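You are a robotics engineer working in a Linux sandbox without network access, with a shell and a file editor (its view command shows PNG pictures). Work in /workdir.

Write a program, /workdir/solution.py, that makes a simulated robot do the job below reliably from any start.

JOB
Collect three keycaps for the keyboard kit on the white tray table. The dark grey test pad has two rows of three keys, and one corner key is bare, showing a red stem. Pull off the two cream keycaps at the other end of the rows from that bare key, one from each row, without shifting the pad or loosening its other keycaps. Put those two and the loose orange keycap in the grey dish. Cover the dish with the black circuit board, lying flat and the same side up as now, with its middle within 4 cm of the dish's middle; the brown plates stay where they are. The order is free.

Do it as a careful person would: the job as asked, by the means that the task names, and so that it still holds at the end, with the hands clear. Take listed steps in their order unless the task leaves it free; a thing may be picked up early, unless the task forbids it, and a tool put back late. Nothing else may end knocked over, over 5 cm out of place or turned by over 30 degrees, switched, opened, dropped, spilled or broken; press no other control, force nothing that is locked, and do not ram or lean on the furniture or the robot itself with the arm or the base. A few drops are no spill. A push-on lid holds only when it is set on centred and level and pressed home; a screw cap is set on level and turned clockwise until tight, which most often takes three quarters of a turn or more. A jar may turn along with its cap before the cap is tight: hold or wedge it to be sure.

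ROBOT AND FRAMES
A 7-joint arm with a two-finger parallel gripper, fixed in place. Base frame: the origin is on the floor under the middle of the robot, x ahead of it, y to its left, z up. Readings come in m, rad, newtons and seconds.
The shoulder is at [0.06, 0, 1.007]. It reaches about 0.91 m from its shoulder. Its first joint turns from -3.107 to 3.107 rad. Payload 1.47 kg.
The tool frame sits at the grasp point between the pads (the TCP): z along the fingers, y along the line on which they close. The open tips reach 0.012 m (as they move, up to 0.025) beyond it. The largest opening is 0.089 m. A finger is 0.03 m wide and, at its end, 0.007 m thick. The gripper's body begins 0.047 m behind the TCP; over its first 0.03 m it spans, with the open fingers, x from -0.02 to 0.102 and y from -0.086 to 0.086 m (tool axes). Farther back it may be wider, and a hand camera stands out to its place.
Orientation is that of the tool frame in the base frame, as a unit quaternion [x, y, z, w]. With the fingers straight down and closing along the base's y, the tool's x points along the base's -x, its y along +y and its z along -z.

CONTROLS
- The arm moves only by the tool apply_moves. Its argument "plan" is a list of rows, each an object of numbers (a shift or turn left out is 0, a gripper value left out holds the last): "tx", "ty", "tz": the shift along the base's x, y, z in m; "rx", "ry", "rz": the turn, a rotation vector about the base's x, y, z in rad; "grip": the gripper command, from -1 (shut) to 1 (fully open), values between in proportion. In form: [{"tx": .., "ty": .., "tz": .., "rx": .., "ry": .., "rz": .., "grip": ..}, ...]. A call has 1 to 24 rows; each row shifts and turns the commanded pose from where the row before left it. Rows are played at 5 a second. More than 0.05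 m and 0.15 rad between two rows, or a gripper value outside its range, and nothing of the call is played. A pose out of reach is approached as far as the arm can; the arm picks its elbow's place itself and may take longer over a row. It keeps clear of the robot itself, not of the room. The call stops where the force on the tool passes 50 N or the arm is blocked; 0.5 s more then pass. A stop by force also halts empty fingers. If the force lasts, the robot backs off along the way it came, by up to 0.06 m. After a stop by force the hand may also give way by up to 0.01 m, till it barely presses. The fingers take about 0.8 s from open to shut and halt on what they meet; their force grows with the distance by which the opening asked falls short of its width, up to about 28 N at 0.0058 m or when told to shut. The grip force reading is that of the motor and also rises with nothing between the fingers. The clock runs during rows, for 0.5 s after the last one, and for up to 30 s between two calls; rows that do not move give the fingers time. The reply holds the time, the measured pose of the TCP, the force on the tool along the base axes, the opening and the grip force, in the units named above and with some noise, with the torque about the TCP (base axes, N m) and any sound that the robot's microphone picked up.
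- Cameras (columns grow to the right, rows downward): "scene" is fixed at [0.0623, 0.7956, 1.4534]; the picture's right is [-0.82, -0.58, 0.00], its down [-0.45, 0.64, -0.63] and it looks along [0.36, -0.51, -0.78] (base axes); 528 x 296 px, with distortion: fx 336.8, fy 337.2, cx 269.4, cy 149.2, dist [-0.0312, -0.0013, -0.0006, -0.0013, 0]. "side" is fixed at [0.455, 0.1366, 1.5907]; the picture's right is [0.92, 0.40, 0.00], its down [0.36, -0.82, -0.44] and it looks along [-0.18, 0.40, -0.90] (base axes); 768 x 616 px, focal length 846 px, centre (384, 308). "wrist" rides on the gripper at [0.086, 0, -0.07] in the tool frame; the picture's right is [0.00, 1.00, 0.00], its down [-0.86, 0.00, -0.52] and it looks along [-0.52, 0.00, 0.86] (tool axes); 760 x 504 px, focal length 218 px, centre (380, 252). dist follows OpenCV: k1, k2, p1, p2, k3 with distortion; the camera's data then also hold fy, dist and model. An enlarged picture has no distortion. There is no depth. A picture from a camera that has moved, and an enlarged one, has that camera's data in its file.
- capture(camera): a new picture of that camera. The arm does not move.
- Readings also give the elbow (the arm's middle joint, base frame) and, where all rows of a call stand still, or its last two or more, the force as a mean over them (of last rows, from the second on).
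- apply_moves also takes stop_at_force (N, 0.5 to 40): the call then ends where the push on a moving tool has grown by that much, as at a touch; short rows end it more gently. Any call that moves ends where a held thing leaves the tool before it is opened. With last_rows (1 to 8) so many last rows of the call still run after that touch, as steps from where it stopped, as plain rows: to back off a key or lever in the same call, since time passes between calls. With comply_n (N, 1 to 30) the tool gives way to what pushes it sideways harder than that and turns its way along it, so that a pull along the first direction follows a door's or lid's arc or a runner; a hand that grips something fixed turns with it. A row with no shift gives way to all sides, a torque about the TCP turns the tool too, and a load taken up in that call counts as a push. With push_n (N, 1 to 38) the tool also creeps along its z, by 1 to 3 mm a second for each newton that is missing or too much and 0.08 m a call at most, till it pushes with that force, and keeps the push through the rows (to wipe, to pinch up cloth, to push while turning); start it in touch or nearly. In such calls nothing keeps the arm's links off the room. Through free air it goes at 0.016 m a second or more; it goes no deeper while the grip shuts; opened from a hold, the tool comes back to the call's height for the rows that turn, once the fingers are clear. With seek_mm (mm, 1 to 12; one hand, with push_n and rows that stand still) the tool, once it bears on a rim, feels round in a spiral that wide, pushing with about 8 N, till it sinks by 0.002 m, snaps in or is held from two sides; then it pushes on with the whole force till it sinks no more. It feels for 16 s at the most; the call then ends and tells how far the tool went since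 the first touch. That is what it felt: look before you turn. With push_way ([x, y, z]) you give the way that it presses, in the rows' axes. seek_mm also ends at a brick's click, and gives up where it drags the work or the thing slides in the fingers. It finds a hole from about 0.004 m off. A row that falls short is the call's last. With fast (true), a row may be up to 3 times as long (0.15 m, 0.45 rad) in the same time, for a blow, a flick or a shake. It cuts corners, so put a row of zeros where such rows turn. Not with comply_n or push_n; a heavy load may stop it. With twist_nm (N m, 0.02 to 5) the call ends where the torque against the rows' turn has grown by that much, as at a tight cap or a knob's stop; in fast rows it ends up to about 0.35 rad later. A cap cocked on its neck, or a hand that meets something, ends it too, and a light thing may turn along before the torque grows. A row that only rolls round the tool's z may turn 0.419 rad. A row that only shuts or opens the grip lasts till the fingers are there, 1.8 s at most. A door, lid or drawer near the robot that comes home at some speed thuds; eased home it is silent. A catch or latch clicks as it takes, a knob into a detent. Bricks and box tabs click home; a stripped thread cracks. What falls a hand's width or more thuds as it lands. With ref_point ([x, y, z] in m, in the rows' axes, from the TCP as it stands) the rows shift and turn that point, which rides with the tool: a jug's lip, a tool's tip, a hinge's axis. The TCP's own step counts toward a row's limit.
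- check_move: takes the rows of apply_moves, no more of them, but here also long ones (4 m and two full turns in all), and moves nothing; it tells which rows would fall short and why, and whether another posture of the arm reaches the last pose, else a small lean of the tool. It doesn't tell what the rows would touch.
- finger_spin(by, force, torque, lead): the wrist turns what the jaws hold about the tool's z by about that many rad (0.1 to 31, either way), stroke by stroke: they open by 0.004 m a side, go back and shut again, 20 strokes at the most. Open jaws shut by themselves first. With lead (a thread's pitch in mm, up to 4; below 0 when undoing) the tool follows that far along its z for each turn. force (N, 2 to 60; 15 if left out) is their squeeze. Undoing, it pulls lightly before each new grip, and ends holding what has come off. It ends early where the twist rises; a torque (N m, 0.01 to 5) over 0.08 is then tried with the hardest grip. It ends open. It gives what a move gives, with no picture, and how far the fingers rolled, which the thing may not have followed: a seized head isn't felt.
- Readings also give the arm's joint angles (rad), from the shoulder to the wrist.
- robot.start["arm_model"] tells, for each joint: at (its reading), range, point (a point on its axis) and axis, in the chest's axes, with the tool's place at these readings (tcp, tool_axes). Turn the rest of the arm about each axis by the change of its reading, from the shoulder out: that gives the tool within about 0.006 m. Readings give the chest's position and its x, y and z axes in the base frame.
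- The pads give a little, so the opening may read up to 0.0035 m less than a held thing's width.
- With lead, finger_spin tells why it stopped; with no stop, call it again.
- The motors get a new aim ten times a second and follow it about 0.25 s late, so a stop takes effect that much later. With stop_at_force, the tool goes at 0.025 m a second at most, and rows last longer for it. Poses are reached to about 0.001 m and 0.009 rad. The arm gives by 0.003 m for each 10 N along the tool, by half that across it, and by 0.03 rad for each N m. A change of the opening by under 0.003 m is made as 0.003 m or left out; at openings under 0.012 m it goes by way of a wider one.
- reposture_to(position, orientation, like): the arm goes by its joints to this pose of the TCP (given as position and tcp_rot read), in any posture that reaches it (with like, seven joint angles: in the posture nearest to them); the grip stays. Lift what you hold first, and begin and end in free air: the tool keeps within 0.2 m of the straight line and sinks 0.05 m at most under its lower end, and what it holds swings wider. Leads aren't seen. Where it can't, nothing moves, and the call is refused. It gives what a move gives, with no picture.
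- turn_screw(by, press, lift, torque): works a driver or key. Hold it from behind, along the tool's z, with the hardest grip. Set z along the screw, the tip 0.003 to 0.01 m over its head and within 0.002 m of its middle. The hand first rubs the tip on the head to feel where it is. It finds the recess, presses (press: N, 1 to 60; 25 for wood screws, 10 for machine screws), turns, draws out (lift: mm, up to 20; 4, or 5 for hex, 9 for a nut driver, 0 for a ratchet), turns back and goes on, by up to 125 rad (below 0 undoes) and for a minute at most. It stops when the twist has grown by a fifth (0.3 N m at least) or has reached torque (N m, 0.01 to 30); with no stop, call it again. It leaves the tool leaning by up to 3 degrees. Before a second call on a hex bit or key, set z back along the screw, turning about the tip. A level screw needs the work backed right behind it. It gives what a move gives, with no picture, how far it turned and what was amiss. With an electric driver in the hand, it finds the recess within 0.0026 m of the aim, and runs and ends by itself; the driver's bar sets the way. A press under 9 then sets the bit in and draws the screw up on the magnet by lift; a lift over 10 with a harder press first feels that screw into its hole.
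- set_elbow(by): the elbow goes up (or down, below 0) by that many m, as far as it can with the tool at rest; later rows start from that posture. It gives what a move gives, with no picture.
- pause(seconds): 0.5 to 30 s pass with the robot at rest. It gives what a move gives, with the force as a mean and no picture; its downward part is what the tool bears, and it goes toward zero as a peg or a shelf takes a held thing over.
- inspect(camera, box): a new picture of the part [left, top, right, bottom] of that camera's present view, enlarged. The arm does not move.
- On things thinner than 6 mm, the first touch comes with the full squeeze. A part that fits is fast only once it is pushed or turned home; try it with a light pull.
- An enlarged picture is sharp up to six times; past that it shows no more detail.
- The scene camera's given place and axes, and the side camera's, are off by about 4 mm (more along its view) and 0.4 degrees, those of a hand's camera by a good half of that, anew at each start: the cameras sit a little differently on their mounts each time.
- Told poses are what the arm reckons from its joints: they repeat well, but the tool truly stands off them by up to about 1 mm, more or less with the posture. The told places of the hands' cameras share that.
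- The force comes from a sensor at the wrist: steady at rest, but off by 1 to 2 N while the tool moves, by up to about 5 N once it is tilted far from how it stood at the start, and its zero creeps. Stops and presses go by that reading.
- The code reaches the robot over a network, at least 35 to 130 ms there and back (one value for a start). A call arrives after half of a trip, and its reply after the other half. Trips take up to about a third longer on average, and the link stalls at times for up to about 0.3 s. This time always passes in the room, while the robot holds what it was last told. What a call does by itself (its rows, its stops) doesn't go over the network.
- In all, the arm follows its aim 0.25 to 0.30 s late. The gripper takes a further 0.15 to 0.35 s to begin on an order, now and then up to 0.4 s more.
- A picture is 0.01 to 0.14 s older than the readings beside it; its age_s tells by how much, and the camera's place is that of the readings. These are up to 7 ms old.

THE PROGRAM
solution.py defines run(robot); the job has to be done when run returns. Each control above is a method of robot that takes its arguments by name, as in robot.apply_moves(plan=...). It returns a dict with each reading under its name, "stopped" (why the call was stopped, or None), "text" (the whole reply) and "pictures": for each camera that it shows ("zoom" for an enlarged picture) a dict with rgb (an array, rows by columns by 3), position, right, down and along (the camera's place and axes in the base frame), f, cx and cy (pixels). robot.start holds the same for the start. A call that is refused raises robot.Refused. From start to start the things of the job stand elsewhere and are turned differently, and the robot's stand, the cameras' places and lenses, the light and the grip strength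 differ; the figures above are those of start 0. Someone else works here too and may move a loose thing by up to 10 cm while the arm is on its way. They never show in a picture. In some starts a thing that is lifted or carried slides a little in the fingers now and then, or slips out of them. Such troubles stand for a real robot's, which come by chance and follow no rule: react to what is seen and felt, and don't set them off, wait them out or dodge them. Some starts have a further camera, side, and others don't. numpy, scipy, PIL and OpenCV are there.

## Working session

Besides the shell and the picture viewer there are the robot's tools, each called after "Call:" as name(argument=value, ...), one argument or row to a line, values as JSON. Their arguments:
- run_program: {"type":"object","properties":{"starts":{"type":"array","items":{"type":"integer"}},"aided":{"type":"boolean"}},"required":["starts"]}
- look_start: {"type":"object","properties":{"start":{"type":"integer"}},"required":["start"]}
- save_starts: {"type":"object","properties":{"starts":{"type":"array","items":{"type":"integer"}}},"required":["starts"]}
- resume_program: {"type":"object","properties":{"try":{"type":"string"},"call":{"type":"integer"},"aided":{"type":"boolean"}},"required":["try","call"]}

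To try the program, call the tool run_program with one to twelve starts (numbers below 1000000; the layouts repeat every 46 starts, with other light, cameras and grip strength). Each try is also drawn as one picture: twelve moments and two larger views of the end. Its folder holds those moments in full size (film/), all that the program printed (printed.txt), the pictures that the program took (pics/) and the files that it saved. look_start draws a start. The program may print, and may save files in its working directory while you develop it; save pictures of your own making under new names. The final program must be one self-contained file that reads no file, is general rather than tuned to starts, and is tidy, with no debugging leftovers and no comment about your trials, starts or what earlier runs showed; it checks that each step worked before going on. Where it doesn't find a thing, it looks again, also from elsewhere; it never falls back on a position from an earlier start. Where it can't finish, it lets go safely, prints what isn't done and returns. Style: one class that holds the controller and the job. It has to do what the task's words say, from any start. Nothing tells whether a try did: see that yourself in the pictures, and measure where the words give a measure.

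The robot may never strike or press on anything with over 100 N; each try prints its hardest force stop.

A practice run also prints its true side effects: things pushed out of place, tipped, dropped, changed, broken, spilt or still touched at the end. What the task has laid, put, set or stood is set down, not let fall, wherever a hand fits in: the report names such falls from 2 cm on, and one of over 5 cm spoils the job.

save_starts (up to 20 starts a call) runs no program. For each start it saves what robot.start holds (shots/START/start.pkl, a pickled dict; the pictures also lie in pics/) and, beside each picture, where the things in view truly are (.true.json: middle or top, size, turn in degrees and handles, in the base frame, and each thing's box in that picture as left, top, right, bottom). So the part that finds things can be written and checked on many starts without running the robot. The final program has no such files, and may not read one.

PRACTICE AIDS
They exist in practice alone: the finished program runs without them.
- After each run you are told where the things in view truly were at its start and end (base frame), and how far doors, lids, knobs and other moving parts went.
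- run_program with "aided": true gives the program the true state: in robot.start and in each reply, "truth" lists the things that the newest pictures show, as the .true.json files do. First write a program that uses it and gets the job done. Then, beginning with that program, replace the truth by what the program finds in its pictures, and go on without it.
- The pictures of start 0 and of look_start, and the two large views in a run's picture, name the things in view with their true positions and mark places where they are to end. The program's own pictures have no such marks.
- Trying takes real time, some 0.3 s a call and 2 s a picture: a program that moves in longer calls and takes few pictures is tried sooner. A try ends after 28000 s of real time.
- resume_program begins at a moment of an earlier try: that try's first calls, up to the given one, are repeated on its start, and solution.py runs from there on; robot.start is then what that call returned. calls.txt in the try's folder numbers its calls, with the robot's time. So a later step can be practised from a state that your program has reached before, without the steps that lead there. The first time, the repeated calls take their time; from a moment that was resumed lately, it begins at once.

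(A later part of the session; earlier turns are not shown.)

Call:
run_program(
  starts=[236,237,238,239,240,241,242,243,244,250,260,261],
)

```text
start 236: the program ran to its end; ended at 400 s after 251 calls; force stops 0; side effects: none; picture: runs/090_start236/film.png
truly, at the start (base frame, m): keycap four middle [0.451, 0.415, 0.765], turned 0.0 degrees; test dish top [0.355, 0.5, 0.744], turned -90.0 degrees; keycap one middle [0.451, 0.434, 0.765], turned 0.0 degrees; orange keycap middle [0.414, 0.368, 0.744], turned -180.0 degrees; black circuit board middle [0.237, 0.518, 0.747], turned -90.0 degrees; grey test dish middle [0.355, 0.5, 0.749], turned -90.0 degrees; six-key test pad middle [0.47, 0.45, 0.751], turned 0.0 degrees; keycap five middle [0.47, 0.415, 0.765], turned 0.0 degrees; test key six middle [0.489, 0.415, 0.762], slid to -0.0 (shut 0.0, open 0.004); keycap two middle [0.47, 0.434, 0.765], turned 0.0 degrees; keycap three middle [0.489, 0.434, 0.765], turned 0.0 degrees; striped scarf middle [0.656, 0.171, 0.776]; six-key test pad cord middle [0.48, 0.535, 0.766]; flat pin box middle [0.606, 0.418, 0.703], turned -110.0 degrees; white eraser middle [0.6, 0.481, 0.706], turned -90.0 degrees; six-key test pad plug middle [0.47, 0.6, 0.761], turned 0.0 degrees
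truly, at the end (base frame, m): keycap four middle [0.375, 0.481, 0.748], turned 0.0 degrees; test dish top [0.355, 0.5, 0.744], turned -90.0 degrees; keycap one middle [0.378, 0.522, 0.748], turned 0.0 degrees; orange keycap middle [0.342, 0.513, 0.748], turned -90.0 degrees; black circuit board middle [0.362, 0.505, 0.759], turned -92.0 degrees; grey test dish middle [0.355, 0.5, 0.749], turned -90.0 degrees; six-key test pad middle [0.469, 0.451, 0.751], turned 0.0 degrees; six-key test pad cord middle [0.479, 0.536, 0.767]; six-key test pad plug middle [0.47, 0.6, 0.761], turned -1.0 degrees; test key one middle [0.45, 0.435, 0.762], slid to -0.0 (shut 0.0, open 0.004); keycap two middle [0.469, 0.435, 0.765], turned 0.0 degrees; keycap three middle [0.488, 0.435, 0.765], turned 0.0 degrees; test key four middle [0.45, 0.416, 0.762], slid to -0.0 (shut 0.0, open 0.004); keycap five middle [0.469, 0.416, 0.765], turned 0.0 degrees; test key six middle [0.488, 0.416, 0.762], slid to -0.0 (shut 0.0, open 0.004); brown stepped plate middle [0.24, 0.518, 0.744], turned -90.0 degrees
truly, parts that move: test key six slides from 0 (shut) to 4 (open) mm: -0 at the start, -0 to -0 on the way, -0 at the end; test key one slides from 0 (shut) to 4 (open) mm: -0 at the start, -0 to 1.1 on the way, -0 at the end; test key four slides from 0 (shut) to 4 (open) mm: -0 at the start, -0 to -0 on the way, -0 at the end
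Done.

start 237: the program ran to its end; ended at 267 s after 176 calls; force stops 0; side effects: none; picture: runs/090_start237/film.png
truly, at the start (base frame, m): keycap four middle [0.544, 0.439, 0.766], turned -90.0 degrees; test dish top [0.455, 0.5, 0.744], turned -90.0 degrees; keycap one middle [0.563, 0.439, 0.766], turned -90.0 degrees; orange keycap middle [0.48, 0.393, 0.744], turned -30.0 degrees; black circuit board middle [0.337, 0.518, 0.747], turned -90.0 degrees; grey test dish middle [0.455, 0.5, 0.749], turned -90.0 degrees; six-key test pad middle [0.58, 0.421, 0.752], turned -90.0 degrees; test key six middle [0.544, 0.401, 0.762], slid to -0.0 (shut 0.0, open 0.004); keycap three middle [0.563, 0.401, 0.766], turned -90.0 degrees; keycap five middle [0.544, 0.42, 0.766], turned -90.0 degrees; keycap two middle [0.563, 0.42, 0.766], turned -90.0 degrees
truly, at the end (base frame, m): keycap four middle [0.462, 0.468, 0.748], turned -90.0 degrees; test dish top [0.455, 0.5, 0.744], turned -90.0 degrees; keycap one middle [0.461, 0.497, 0.748], turned -90.0 degrees; orange keycap middle [0.468, 0.531, 0.748], turned 0.0 degrees; black circuit board middle [0.46, 0.504, 0.759], turned -90.0 degrees; grey test dish middle [0.455, 0.5, 0.749], turned -90.0 degrees; six-key test pad middle [0.58, 0.422, 0.752], turned -90.0 degrees; test key four middle [0.545, 0.441, 0.762], slid to -0.0 (shut 0.0, open 0.004); keycap five middle [0.544, 0.422, 0.766], turned -90.0 degrees; test key one middle [0.564, 0.441, 0.762], slid to -0.0 (shut 0.0, open 0.004); keycap two middle [0.563, 0.422, 0.766], turned -90.0 degrees; test key six middle [0.544, 0.403, 0.762], slid to -0.0 (shut 0.0, open 0.004); keycap three middle [0.563, 0.402, 0.766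], turned -90.0 degrees; brown stepped plate middle [0.34, 0.518, 0.744], turned -90.0 degrees; brown stepped plate middle [0.34, 0.518, 0.741], turned -90.0 degrees; six-key test pad cord middle [0.697, 0.41, 0.739]
truly, parts that move: test key six slides from 0 (shut) to 4 (open) mm: -0 at the start, -0 to -0 on the way, -0 at the end; test key four slides from 0 (shut) to 4 (open) mm: -0 at the start, -0 to 0.8 on the way, -0 at the end; test key one slides from 0 (shut) to 4 (open) mm: -0 at the start, -0 to -0 on the way, -0 at the end
Done.

start 238: the program ran to its end; ended at 282 s after 177 calls; force stops 0; side effects: none; picture: runs/090_start238/film.png
truly, at the start (base frame, m): keycap four middle [0.507, 0.411, 0.765], turned 85.0 degrees; test dish top [0.355, 0.5, 0.744], turned -90.0 degrees; keycap one middle [0.488, 0.413, 0.765], turned 85.0 degrees; orange keycap middle [0.324, 0.374, 0.744], turned 30.0 degrees; black circuit board middle [0.237, 0.518, 0.747], turned -90.0 degrees; grey test dish middle [0.355, 0.5, 0.749], turned -90.0 degrees; six-key test pad middle [0.474, 0.433, 0.751], turned 85.0 degrees; keycap two middle [0.49, 0.432, 0.765], turned 85.0 degrees; keycap five middle [0.509, 0.43, 0.765], turned 85.0 degrees; keycap three middle [0.492, 0.451, 0.765], turned 85.0 degrees; test key six middle [0.511, 0.449, 0.762], slid to -0.0 (shut 0.0, open 0.004); six-key test pad cord middle [0.435, 0.502, 0.758]; six-key test pad plug middle [0.47, 0.6, 0.761], turned -3.0 degrees; brown stepped plate middle [0.236, 0.516, 0.744], turned -90.0 degrees; flat pin box middle [0.606, 0.418, 0.703], turned -110.0 degrees; brown stepped plate middle [0.236, 0.516, 0.741], turned -90.0 degrees
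truly, at the end (base frame, m): keycap four middle [0.362, 0.529, 0.748], turned 90.0 degrees; test dish top [0.355, 0.5, 0.744], turned -90.0 degrees; keycap one middle [0.362, 0.484, 0.748], turned 90.0 degrees; orange keycap middle [0.344, 0.474, 0.748], turned 90.0 degrees; black circuit board middle [0.36, 0.504, 0.759], turned -95.0 degrees; grey test dish middle [0.355, 0.5, 0.749], turned -90.0 degrees; six-key test pad middle [0.477, 0.432, 0.751], turned 85.0 degrees; six-key test pad cord middle [0.436, 0.502, 0.758]; six-key test pad plug middle [0.47, 0.6, 0.761], turned -2.0 degrees; keycap three middle [0.495, 0.449, 0.765], turned 85.0 degrees; keycap two middle [0.493, 0.43, 0.765], turned 85.0 degrees; test key six middle [0.514, 0.448, 0.762], slid to -0.0 (shut 0.0, open 0.004); keycap five middle [0.512, 0.429, 0.765], turned 85.0 degrees; test key one middle [0.491, 0.411, 0.762], slid to -0.0 (shut 0.0, open 0.004); test key four middle [0.51, 0.41, 0.762], slid to -0.0 (shut 0.0, open 0.004); brown stepped plate middle [0.239, 0.517, 0.744], turned -90.0 degrees
truly, parts that move: test key six slides from 0 (shut) to 4 (open) mm: -0 at the start, -0 to -0 on the way, -0 at the end; test key one slides from 0 (shut) to 4 (open) mm: -0 at the start, -0 to 0.9 on the way, -0 at the end; test key four slides from 0 (shut) to 4 (open) mm: -0 at the start, -0 to -0 on the way, -0 at the end
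Done.

start 239: the program ran to its end; ended at 259 s after 177 calls; force stops 0; side effects: none; picture: runs/090_start239/film.png
truly, at the start (base frame, m): keycap four middle [0.501, 0.415, 0.765], turned 0.0 degrees; test dish top [0.405, 0.5, 0.744], turned -90.0 degrees; keycap one middle [0.501, 0.434, 0.765], turned 0.0 degrees; orange keycap middle [0.405, 0.404, 0.744], turned 18.0 degrees; black circuit board middle [0.287, 0.518, 0.747], turned -90.0 degrees; grey test dish middle [0.405, 0.5, 0.749], turned -90.0 degrees; six-key test pad middle [0.52, 0.45, 0.751], turned 0.0 degrees; brown stepped plate middle [0.286, 0.516, 0.744], turned -90.0 degrees; brown stepped plate middle [0.286, 0.516, 0.741], turned -90.0 degrees; kitchen scale middle [0.02, 0.38, 0.749], turned -90.0 degrees; audio jack middle [0.243, 0.657, 0.743], turned -97.0 degrees; black probe middle [0.007, 0.576, 0.745], turned 0.0 degrees; reset switch middle [0.235, 0.665, 0.743], turned -114.0 degrees; narrow red and cream diode strip middle [0.284, 0.655, 0.742], turned -177.0 degrees; kitchen scale tare button middle [-0.066, 0.325, 0.759], slid to -0.0 (shut 0.0, open 0.002); short light strip middle [0.232, 0.682, 0.741], turned -89.0 degrees
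truly, at the end (base frame, m): keycap four middle [0.428, 0.518, 0.748], turned -1.0 degrees; test dish top [0.405, 0.5, 0.744], turned -90.0 degrees; keycap one middle [0.414, 0.481, 0.748], turned 0.0 degrees; orange keycap middle [0.39, 0.519, 0.748], turned 0.0 degrees; black circuit board middle [0.412, 0.505, 0.759], turned -92.0 degrees; grey test dish middle [0.405, 0.5, 0.749], turned -90.0 degrees; six-key test pad middle [0.519, 0.453, 0.751], turned -1.0 degrees; six-key test pad cord middle [0.53, 0.537, 0.767]; six-key test pad plug middle [0.52, 0.6, 0.761], turned 0.0 degrees; test key one middle [0.5, 0.437, 0.762], slid to -0.0 (shut 0.0, open 0.004); keycap two middle [0.519, 0.437, 0.765], turned -1.0 degrees; test key four middle [0.5, 0.418, 0.762], slid to -0.0 (shut 0.0, open 0.004); keycap three middle [0.538, 0.437, 0.765], turned -1.0 degrees; keycap five middle [0.519, 0.418, 0.765], turned -1.0 degrees; test key six middle [0.538, 0.418, 0.762], slid to -0.0 (shut 0.0, open 0.004); brown stepped plate middle [0.291, 0.518, 0.744], turned -90.0 degrees
truly, parts that move: kitchen scale tare button slides from 0 (shut) to 2 (open) mm: -0 at the start, -0 to -0 on the way, -0 at the end; test key six slides from 0 (shut) to 4 (open) mm: -0 at the start, -0 to -0 on the way, -0 at the end; test key four slides from 0 (shut) to 4 (open) mm: -0 at the start, -0 to -0 on the way, -0 at the end; test key one slides from 0 (shut) to 4 (open) mm: -0 at the start, -0 to -0 on the way, -0 at the end
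Done.

start 240: the program ran to its end; ended at 282 s after 179 calls; force stops 0; side effects: none; picture: runs/090_start240/film.png
truly, at the start (base frame, m): keycap four middle [0.514, 0.432, 0.765], turned 100.0 degrees; test dish top [0.355, 0.5, 0.744], turned -90.0 degrees; keycap one middle [0.495, 0.429, 0.765], turned 100.0 degrees; orange keycap middle [0.368, 0.415, 0.744], turned 83.0 degrees; black circuit board middle [0.237, 0.518, 0.747], turned -90.0 degrees; grey test dish middle [0.355, 0.5, 0.749], turned -90.0 degrees; six-key test pad middle [0.476, 0.445, 0.751], turned 100.0 degrees; striped scarf middle [0.656, 0.171, 0.776]; keycap two middle [0.492, 0.448, 0.765], turned 100.0 degrees; keycap five middle [0.511, 0.451, 0.765], turned 100.0 degrees; keycap three middle [0.489, 0.466, 0.765], turned 100.0 degrees; test key six middle [0.507, 0.47, 0.762], slid to -0.0 (shut 0.0, open 0.004); six-key test pad cord middle [0.437, 0.499, 0.762]; flat pin box middle [0.606, 0.418, 0.703], turned -110.0 degrees; black shawl middle [0.688, 0.215, 0.671]; brown storage carton middle [0.82, 0.18, 0.828], turned -91.0 degrees
truly, at the end (base frame, m): keycap four middle [0.364, 0.534, 0.748], turned 90.0 degrees; test dish top [0.355, 0.5, 0.744], turned -90.0 degrees; keycap one middle [0.362, 0.486, 0.748], turned 90.0 degrees; orange keycap middle [0.333, 0.474, 0.748], turned 0.0 degrees; black circuit board middle [0.36, 0.504, 0.759], turned -92.0 degrees; grey test dish middle [0.355, 0.5, 0.749], turned -90.0 degrees; six-key test pad middle [0.478, 0.446, 0.751], turned 98.0 degrees; six-key test pad cord middle [0.438, 0.502, 0.763]; six-key test pad plug middle [0.471, 0.601, 0.761], turned -5.0 degrees; keycap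 three middle [0.491, 0.467, 0.765], turned 98.0 degrees; keycap two middle [0.494, 0.448, 0.765], turned 98.0 degrees; test key six middle [0.51, 0.469, 0.762], slid to -0.0 (shut 0.0, open 0.004); keycap five middle [0.512, 0.45, 0.765], turned 98.0 degrees; test key one middle [0.496, 0.429, 0.762], slid to -0.0 (shut 0.0, open 0.004); test key four middle [0.515, 0.431, 0.762], slid to -0.0 (shut 0.0, open 0.004); brown stepped plate middle [0.241, 0.518, 0.744], turned -90.0 degrees
truly, parts that move: test key six slides from 0 (shut) to 4 (open) mm: -0 at the start, -0 to -0 on the way, -0 at the end; test key one slides from 0 (shut) to 4 (open) mm: -0 at the start, -0 to 1 on the way, -0 at the end; test key four slides from 0 (shut) to 4 (open) mm: -0 at the start, -0 to -0 on the way, -0 at the end
Done.

start 241: the program ran to its end; ended at 257 s after 173 calls; force stops 0; side effects: none; picture: runs/090_start241/film.png
truly, at the start (base frame, m): keycap four middle [0.551, 0.415, 0.765], turned 0.0 degrees; test dish top [0.455, 0.5, 0.744], turned -90.0 degrees; keycap one middle [0.551, 0.434, 0.765], turned 0.0 degrees; orange keycap middle [0.386, 0.378, 0.744], turned 81.0 degrees; black circuit board middle [0.337, 0.518, 0.747], turned -90.0 degrees; grey test dish middle [0.455, 0.5, 0.749], turned -90.0 degrees; six-key test pad middle [0.57, 0.45, 0.751], turned 0.0 degrees; keycap five middle [0.57, 0.415, 0.765], turned 0.0 degrees; keycap two middle [0.57, 0.434, 0.765], turned 0.0 degrees; keycap three middle [0.589, 0.434, 0.765], turned 0.0 degrees; six-key test pad cord middle [0.58, 0.535, 0.766]; brown stepped plate middle [0.336, 0.516, 0.744], turned -90.0 degrees; brown stepped plate middle [0.336, 0.516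, 0.741], turned -90.0 degrees; striped scarf middle [0.756, 0.171, 0.776]; flat pin box middle [0.706, 0.418, 0.703], turned -110.0 degrees; six-key test pad plug middle [0.57, 0.6, 0.761], turned 0.0 degrees
truly, at the end (base frame, m): keycap four middle [0.48, 0.517, 0.748], turned 0.0 degrees; test dish top [0.455, 0.5, 0.744], turned -90.0 degrees; keycap one middle [0.463, 0.479, 0.748], turned 0.0 degrees; orange keycap middle [0.441, 0.52, 0.748], turned 0.0 degrees; black circuit board middle [0.46, 0.502, 0.759], turned -92.0 degrees; grey test dish middle [0.455, 0.5, 0.749], turned -90.0 degrees; six-key test pad middle [0.57, 0.45, 0.751], turned 0.0 degrees; six-key test pad cord middle [0.58, 0.535, 0.766]; six-key test pad plug middle [0.57, 0.599, 0.761], turned 0.0 degrees; test key one middle [0.551, 0.434, 0.762], slid to -0.0 (shut 0.0, open 0.004); keycap two middle [0.57, 0.434, 0.765], turned 0.0 degrees; test key four middle [0.551, 0.415, 0.762], slid to -0.0 (shut 0.0, open 0.004); keycap three middle [0.589, 0.434, 0.765], turned 0.0 degrees; keycap five middle [0.57, 0.415, 0.765], turned 0.0 degrees; test key six middle [0.589, 0.415, 0.762], slid to -0.0 (shut 0.0, open 0.004); brown stepped plate middle [0.34, 0.518, 0.744], turned -91.0 degrees
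truly, parts that move: test key six slides from 0 (shut) to 4 (open) mm: -0 at the start, -0 to -0 on the way, -0 at the end; test key four slides from 0 (shut) to 4 (open) mm: -0 at the start, -0 to 1.4 on the way, -0 at the end; test key one slides from 0 (shut) to 4 (open) mm: -0 at the start, -0 to -0 on the way, -0 at the end
Done.

start 242: the program ran to its end; ended at 256 s after 172 calls; force stops 0; side effects: none; picture: runs/090_start242/film.png
truly, at the start (base frame, m): keycap four middle [0.551, 0.415, 0.765], turned 0.0 degrees; test dish top [0.455, 0.5, 0.744], turned -90.0 degrees; keycap one middle [0.551, 0.434, 0.765], turned 0.0 degrees; orange keycap middle [0.394, 0.396, 0.744], turned -2.0 degrees; black circuit board middle [0.337, 0.518, 0.747], turned -90.0 degrees; grey test dish middle [0.455, 0.5, 0.749], turned -90.0 degrees; six-key test pad middle [0.57, 0.45, 0.751], turned 0.0 degrees; kitchen scale middle [0.07, 0.38, 0.749], turned -90.0 degrees; kitchen scale tare button middle [-0.016, 0.325, 0.759], slid to -0.0 (shut 0.0, open 0.002); black probe middle [0.057, 0.576, 0.745], turned 0.0 degrees; brown stepped plate middle [0.336, 0.516, 0.744], turned -90.0 degrees; brown stepped plate middle [0.336, 0.516, 0.741], turned -90.0 degrees; red probe middle [0.057, 0.621, 0.745], turned -1.0 degrees; sponge middle [-0.15, 0.325, 0.756]; audio jack middle [0.293, 0.657, 0.743], turned -97.0 degrees; reset switch middle [0.285, 0.665, 0.743], turned -114.0 degrees
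truly, at the end (base frame, m): keycap four middle [0.479, 0.519, 0.748], turned 0.0 degrees; test dish top [0.455, 0.5, 0.744], turned -90.0 degrees; keycap one middle [0.475, 0.48, 0.748], turned 0.0 degrees; orange keycap middle [0.444, 0.511, 0.748], turned 0.0 degrees; black circuit board middle [0.461, 0.503, 0.759], turned -93.0 degrees; grey test dish middle [0.455, 0.5, 0.749], turned -90.0 degrees; six-key test pad middle [0.57, 0.452, 0.751], turned 0.0 degrees; six-key test pad cord middle [0.58, 0.537, 0.767]; six-key test pad plug middle [0.57, 0.6, 0.761], turned 0.0 degrees; test key one middle [0.551, 0.436, 0.762], slid to -0.0 (shut 0.0, open 0.004); keycap two middle [0.57, 0.436, 0.765], turned 0.0 degrees; test key four middle [0.551, 0.417, 0.762], slid to -0.0 (shut 0.0, open 0.004); keycap three middle [0.589, 0.436, 0.765], turned 0.0 degrees; keycap five middle [0.57, 0.417, 0.765], turned 0.0 degrees; test key six middle [0.589, 0.417, 0.762], slid to -0.0 (shut 0.0, open 0.004); brown stepped plate middle [0.341, 0.518, 0.744], turned -90.0 degrees
truly, parts that move: kitchen scale tare button slides from 0 (shut) to 2 (open) mm: -0 at the start, -0 to -0 on the way, -0 at the end; test key six slides from 0 (shut) to 4 (open) mm: -0 at the start, -0 to -0 on the way, -0 at the end; test key four slides from 0 (shut) to 4 (open) mm: -0 at the start, -0 to 0.7 on the way, -0 at the end; test key one slides from 0 (shut) to 4 (open) mm: -0 at the start, -0 to -0 on the way, -0 at the end
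Done.

start 243: the program ran to its end; ended at 348 s after 204 calls; force stops 0; side effects: none; picture: runs/090_start243/film.png
truly, at the start (base frame, m): keycap four middle [0.451, 0.415, 0.765], turned 0.0 degrees; test dish top [0.355, 0.5, 0.744], turned -90.0 degrees; keycap one middle [0.451, 0.434, 0.765], turned 0.0 degrees; orange keycap middle [0.309, 0.39, 0.744], turned -150.0 degrees; black circuit board middle [0.237, 0.518, 0.747], turned -90.0 degrees; grey test dish middle [0.355, 0.5, 0.749], turned -90.0 degrees; six-key test pad middle [0.47, 0.45, 0.751], turned 0.0 degrees; brown stepped plate middle [0.236, 0.516, 0.744], turned -90.0 degrees; brown stepped plate middle [0.236, 0.516, 0.741], turned -90.0 degrees; kitchen scale middle [-0.03, 0.38, 0.749], turned -90.0 degrees; keycap five middle [0.47, 0.415, 0.765], turned 0.0 degrees; keycap two middle [0.47, 0.434, 0.765], turned 0.0 degrees; kitchen scale tare button middle [-0.116, 0.325, 0.759], slid to -0.0 (shut 0.0, open 0.002); audio jack middle [0.193, 0.657, 0.743], turned -97.0 degrees; test key six middle [0.489, 0.415, 0.762], slid to -0.0 (shut 0.0, open 0.004); keycap three middle [0.489, 0.434, 0.765], turned 0.0 degrees
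truly, at the end (base frame, m): keycap four middle [0.353, 0.554, 0.748], turned 0.0 degrees; test dish top [0.362, 0.529, 0.744], turned -90.0 degrees; keycap one middle [0.385, 0.549, 0.748], turned 1.0 degrees; orange keycap middle [0.373, 0.529, 0.748], turned 134.0 degrees; black circuit board middle [0.367, 0.532, 0.759], turned -90.0 degrees; grey test dish middle [0.362, 0.529, 0.749], turned -90.0 degrees; six-key test pad middle [0.469, 0.448, 0.751], turned 1.0 degrees; six-key test pad cord middle [0.479, 0.534, 0.766]; test key one middle [0.45, 0.431, 0.762], slid to -0.0 (shut 0.0, open 0.004); six-key test pad plug middle [0.47, 0.599, 0.761], turned -1.0 degrees; keycap two middle [0.469, 0.432, 0.765], turned 1.0 degrees; keycap three middle [0.488, 0.432, 0.765], turned 1.0 degrees; test key four middle [0.451, 0.412, 0.762], slid to -0.0 (shut 0.0, open 0.004); keycap five middle [0.47, 0.413, 0.765], turned 1.0 degrees; test key six middle [0.489, 0.413, 0.762], slid to -0.0 (shut 0.0, open 0.004); brown stepped plate middle [0.239, 0.518, 0.744], turned -90.0 degrees
truly, parts that move: kitchen scale tare button slides from 0 (shut) to 2 (open) mm: -0 at the start, -0 to -0 on the way, -0 at the end; test key six slides from 0 (shut) to 4 (open) mm: -0 at the start, -0 to -0 on the way, -0 at the end; test key one slides from 0 (shut) to 4 (open) mm: -0 at the start, -0 to 1.3 on the way, -0 at the end; test key four slides from 0 (shut) to 4 (open) mm: -0 at the start, -0 to -0 on the way, -0 at the end
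Done.

start 244: the program ran to its end; ended at 270 s after 173 calls; force stops 0; side effects: none; picture: runs/090_start244/film.png
truly, at the start (base frame, m): keycap four middle [0.451, 0.415, 0.765], turned 0.0 degrees; test dish top [0.372, 0.582, 0.744], turned -88.0 degrees; keycap one middle [0.451, 0.434, 0.765], turned 0.0 degrees; orange keycap middle [0.37, 0.375, 0.744], turned -143.0 degrees; black circuit board middle [0.237, 0.518, 0.747], turned -90.0 degrees; grey test dish middle [0.372, 0.582, 0.749], turned -88.0 degrees; six-key test pad middle [0.47, 0.45, 0.751], turned 0.0 degrees; kitchen scale middle [-0.03, 0.38, 0.749], turned -90.0 degrees; brown stepped plate middle [0.236, 0.516, 0.744], turned -90.0 degrees; brown stepped plate middle [0.236, 0.516, 0.741], turned -90.0 degrees; black probe middle [-0.043, 0.576, 0.745], turned 0.0 degrees; red probe middle [-0.043, 0.621, 0.745], turned -1.0 degrees; audio jack middle [0.193, 0.657, 0.743], turned -97.0 degrees; narrow red and cream diode strip middle [0.234, 0.655, 0.742], turned -177.0 degrees; sponge middle [-0.25, 0.325, 0.756]; short light strip middle [0.182, 0.682, 0.741], turned -89.0 degrees
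truly, at the end (base frame, m): keycap four middle [0.381, 0.604, 0.748], turned 3.0 degrees; test dish top [0.372, 0.582, 0.744], turned -88.0 degrees; keycap one middle [0.397, 0.567, 0.748], turned 3.0 degrees; orange keycap middle [0.371, 0.561, 0.748], turned -87.0 degrees; black circuit board middle [0.379, 0.586, 0.759], turned -87.0 degrees; grey test dish middle [0.372, 0.582, 0.749], turned -88.0 degrees; six-key test pad middle [0.47, 0.447, 0.751], turned 0.0 degrees; six-key test pad plug middle [0.47, 0.599, 0.761], turned 0.0 degrees; six-key test pad cord middle [0.479, 0.534, 0.766]; keycap two middle [0.47, 0.431, 0.765], turned 0.0 degrees; keycap three middle [0.489, 0.431, 0.765], turned 0.0 degrees; keycap five middle [0.47, 0.412, 0.765], turned 0.0 degrees; wide pink and cream diode strip middle [0.369, 0.698, 0.742], turned -124.0 degrees; labelled clear parts bag middle [0.362, 0.705, 0.743]; marked grey pouch middle [0.345, 0.706, 0.745], turned -103.0 degrees; rubber feet strip middle [0.425, 0.737, 0.741], turned -86.0 degrees
truly, parts that move: test key six slides from 0 (shut) to 4 (open) mm: -0 at the start, -0 to -0 on the way, -0 at the end; test key one slides from 0 (shut) to 4 (open) mm: -0 at the start, -0 to 0.9 on the way, -0 at the end; test key four slides from 0 (shut) to 4 (open) mm: -0 at the start, -0 to -0 on the way, -0 at the end
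Done.

start 250: the program ran to its end; ended at 299 s after 195 calls; force stops 0; side effects: none; picture: runs/090_start250/film.png
truly, at the start (base frame, m): keycap four middle [0.501, 0.465, 0.765], turned 0.0 degrees; test dish top [0.405, 0.55, 0.744], turned -90.0 degrees; keycap one middle [0.501, 0.484, 0.765], turned 0.0 degrees; orange keycap middle [0.345, 0.421, 0.744], turned 64.0 degrees; black circuit board middle [0.287, 0.568, 0.747], turned -90.0 degrees; grey test dish middle [0.405, 0.55, 0.749], turned -90.0 degrees; six-key test pad middle [0.52, 0.5, 0.751], turned 0.0 degrees; brown stepped plate middle [0.286, 0.566, 0.744], turned -90.0 degrees; kitchen scale middle [0.02, 0.43, 0.749], turned -90.0 degrees; brown stepped plate middle [0.286, 0.566, 0.741], turned -90.0 degrees; kitchen scale tare button middle [-0.066, 0.375, 0.759], slid to -0.0 (shut 0.0, open 0.002); black probe middle [0.007, 0.626, 0.745], turned 0.0 degrees; audio jack middle [0.243, 0.707, 0.743], turned -97.0 degrees; reset switch middle [0.235, 0.715, 0.743], turned -114.0 degrees; narrow red and cream diode strip middle [0.284, 0.705, 0.742], turned -177.0 degrees; short light strip middle [0.232, 0.732, 0.741], turned -89.0 degrees
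truly, at the end (base frame, m): keycap four middle [0.43, 0.566, 0.748], turned 0.0 degrees; test dish top [0.407, 0.55, 0.744], turned -90.0 degrees; keycap one middle [0.412, 0.528, 0.748], turned 0.0 degrees; orange keycap middle [0.383, 0.57, 0.748], turned 0.0 degrees; black circuit board middle [0.412, 0.552, 0.759], turned -92.0 degrees; grey test dish middle [0.407, 0.55, 0.749], turned -90.0 degrees; six-key test pad middle [0.519, 0.502, 0.751], turned -1.0 degrees; six-key test pad cord middle [0.53, 0.586, 0.767]; test key one middle [0.5, 0.486, 0.762], slid to -0.0 (shut 0.0, open 0.004); keycap two middle [0.519, 0.486, 0.765], turned -1.0 degrees; six-key test pad plug middle [0.52, 0.65, 0.761], turned 0.0 degrees; test key four middle [0.5, 0.467, 0.762], slid to -0.0 (shut 0.0, open 0.004); keycap five middle [0.519, 0.467, 0.765], turned -1.0 degrees; keycap three middle [0.538, 0.486, 0.765], turned -1.0 degrees; test key six middle [0.538, 0.466, 0.762], slid to -0.0 (shut 0.0, open 0.004); brown stepped plate middle [0.29, 0.567, 0.744], turned -90.0 degrees
truly, parts that move: kitchen scale tare button slides from 0 (shut) to 2 (open) mm: -0 at the start, -0 to -0 on the way, -0 at the end; test key six slides from 0 (shut) to 4 (open) mm: -0 at the start, -0 to -0 on the way, -0 at the end; test key four slides from 0 (shut) to 4 (open) mm: -0 at the start, -0 to 1.4 on the way, -0 at the end; test key one slides from 0 (shut) to 4 (open) mm: -0 at the start, -0 to -0 on the way, -0 at the end
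Done.

start 260: the program ran to its end; ended at 371 s after 237 calls; force stops 0; side effects: none; picture: runs/090_start260/film.png
truly, at the start (base frame, m): keycap four middle [0.551, 0.415, 0.765], turned 0.0 degrees; test dish top [0.455, 0.5, 0.744], turned -90.0 degrees; keycap one middle [0.551, 0.434, 0.765], turned 0.0 degrees; orange keycap middle [0.498, 0.37, 0.745], turned 32.0 degrees; black circuit board middle [0.337, 0.518, 0.747], turned -90.0 degrees; grey test dish middle [0.455, 0.5, 0.749], turned -90.0 degrees; six-key test pad middle [0.57, 0.45, 0.751], turned 0.0 degrees; kitchen scale middle [0.07, 0.38, 0.749], turned -90.0 degrees; kitchen scale tare button middle [-0.016, 0.325, 0.759], slid to -0.0 (shut 0.0, open 0.002); brown stepped plate middle [0.336, 0.516, 0.744], turned -90.0 degrees; brown stepped plate middle [0.336, 0.516, 0.741], turned -90.0 degrees; black probe middle [0.057, 0.576, 0.745], turned 0.0 degrees; red probe middle [0.057, 0.621, 0.745], turned -1.0 degrees; audio jack middle [0.293, 0.657, 0.743], turned -97.0 degrees; reset switch middle [0.285, 0.665, 0.743], turned -114.0 degrees; narrow red and cream diode strip middle [0.334, 0.655, 0.742], turned -177.0 degrees
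truly, at the end (base frame, m): keycap four middle [0.478, 0.517, 0.748], turned 0.0 degrees; test dish top [0.455, 0.5, 0.744], turned -90.0 degrees; keycap one middle [0.461, 0.479, 0.748], turned 0.0 degrees; orange keycap middle [0.448, 0.518, 0.748], turned 90.0 degrees; black circuit board middle [0.46, 0.502, 0.759], turned -92.0 degrees; grey test dish middle [0.455, 0.5, 0.749], turned -90.0 degrees; six-key test pad middle [0.57, 0.449, 0.751], turned 0.0 degrees; six-key test pad cord middle [0.579, 0.534, 0.766]; six-key test pad plug middle [0.57, 0.599, 0.761], turned -1.0 degrees; test key one middle [0.55, 0.433, 0.762], slid to -0.0 (shut 0.0, open 0.004); keycap two middle [0.569, 0.433, 0.765], turned 0.0 degrees; test key four middle [0.55, 0.414, 0.762], slid to -0.0 (shut 0.0, open 0.004); keycap three middle [0.589, 0.433, 0.765], turned 0.0 degrees; keycap five middle [0.569, 0.414, 0.765], turned 0.0 degrees; test key six middle [0.588, 0.414, 0.762], slid to -0.0 (shut 0.0, open 0.004); brown stepped plate middle [0.341, 0.517, 0.744], turned -91.0 degrees
truly, parts that move: kitchen scale tare button slides from 0 (shut) to 2 (open) mm: -0 at the start, -0 to -0 on the way, -0 at the end; test key six slides from 0 (shut) to 4 (open) mm: -0 at the start, -0 to -0 on the way, -0 at the end; test key four slides from 0 (shut) to 4 (open) mm: -0 at the start, -0 to 0.6 on the way, -0 at the end; test key one slides from 0 (shut) to 4 (open) mm: -0 at the start, -0 to -0 on the way, -0 at the end
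Done.

start 261: the program ran to its end; ended at 340 s after 215 calls; force stops 0; side effects: none; picture: runs/090_start261/film.png
truly, at the start (base frame, m): keycap four middle [0.551, 0.415, 0.765], turned 0.0 degrees; test dish top [0.454, 0.514, 0.744], turned -86.0 degrees; keycap one middle [0.551, 0.434, 0.765], turned 0.0 degrees; orange keycap middle [0.425, 0.373, 0.744], turned 48.0 degrees; black circuit board middle [0.337, 0.518, 0.747], turned -90.0 degrees; grey test dish middle [0.454, 0.514, 0.749], turned -86.0 degrees; six-key test pad middle [0.57, 0.45, 0.751], turned 0.0 degrees; kitchen scale middle [0.07, 0.38, 0.749], turned -90.0 degrees; brown stepped plate middle [0.336, 0.516, 0.744], turned -90.0 degrees; brown stepped plate middle [0.336, 0.516, 0.741], turned -90.0 degrees; kitchen scale tare button middle [-0.016, 0.325, 0.759], slid to -0.0 (shut 0.0, open 0.002); keycap five middle [0.57, 0.415, 0.765], turned 0.0 degrees; black probe middle [0.057, 0.576, 0.745], turned 0.0 degrees; keycap two middle [0.57, 0.434, 0.765], turned 0.0 degrees; audio jack middle [0.293, 0.657, 0.743], turned -97.0 degrees; test key six middle [0.589, 0.415, 0.762], slid to -0.0 (shut 0.0, open 0.004)
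truly, at the end (base frame, m): keycap four middle [0.473, 0.526, 0.748], turned 3.0 degrees; test dish top [0.446, 0.544, 0.744], turned -85.0 degrees; keycap one middle [0.464, 0.567, 0.748], turned 5.0 degrees; orange keycap middle [0.427, 0.522, 0.748], turned 3.0 degrees; black circuit board middle [0.452, 0.547, 0.759], turned -89.0 degrees; grey test dish middle [0.446, 0.544, 0.749], turned -85.0 degrees; six-key test pad middle [0.569, 0.451, 0.751], turned -1.0 degrees; six-key test pad cord middle [0.58, 0.536, 0.767]; six-key test pad plug middle [0.57, 0.6, 0.761], turned 0.0 degrees; test key one middle [0.55, 0.435, 0.762], slid to -0.0 (shut 0.0, open 0.004); keycap two middle [0.569, 0.435, 0.765], turned -1.0 degrees; test key four middle [0.55, 0.416, 0.762], slid to -0.0 (shut 0.0, open 0.004); keycap three middle [0.588, 0.435, 0.765], turned -1.0 degrees; keycap five middle [0.569, 0.416, 0.765], turned -1.0 degrees; test key six middle [0.588, 0.416, 0.762], slid to -0.0 (shut 0.0, open 0.004); brown stepped plate middle [0.341, 0.518, 0.744], turned -91.0 degrees
truly, parts that move: kitchen scale tare button slides from 0 (shut) to 2 (open) mm: -0 at the start, -0 to -0 on the way, -0 at the end; test key six slides from 0 (shut) to 4 (open) mm: -0 at the start, -0 to -0 on the way, -0 at the end; test key four slides from 0 (shut) to 4 (open) mm: -0 at the start, -0 to 1.9 on the way, -0 at the end; test key one slides from 0 (shut) to 4 (open) mm: -0 at the start, -0 to -0 on the way, -0 at the end
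Done.
```

```bash
cd /workdir; cat > dev/strip.py <<'EOF'
import sys,glob,cv2,numpy as np
out=sys.argv[1]; rows=[]; W,H,C=176,140,11
for run in sys.argv[2:]:
    fs=[f for f in sorted(glob.glob(f'/workdir/runs/{run}/pics/*.png')) if int(f.split('/')[-1][:3])>36]
    t=[]
    for f in fs:
        im=cv2.imread(f)
        if 'wrist' in f: im=im[20:330,185:575]
        s=min(W/im.shape[1],H/im.shape[0]); im=cv2.resize(im,None,fx=s,fy=s,interpolation=cv2.INTER_AREA)[:H,:W]
        im=np.pad(im,((0,H-im.shape[0]),(0,W-im.shape[1]),(0,0))); cv2.putText(im,run[-3:]+':'+f.split('/')[-1][:3],(2,11),0,.4,(0,255,255),1); t.append(im)
    while len(t)%C: t.append(np.zeros((H,W,3),np.uint8))
    rows+=[np.hstack(t[i:i+C]) for i in range(0,len(t),C)]
cv2.imwrite(out,np.vstack(rows))
EOF
python3 dev/strip.py dev/m.png 090_start243 090_start261 090_start236; python3 dev/strip.py dev/m2.png 090_start260 090_start250 089_start230
```

```text
(no output)
```

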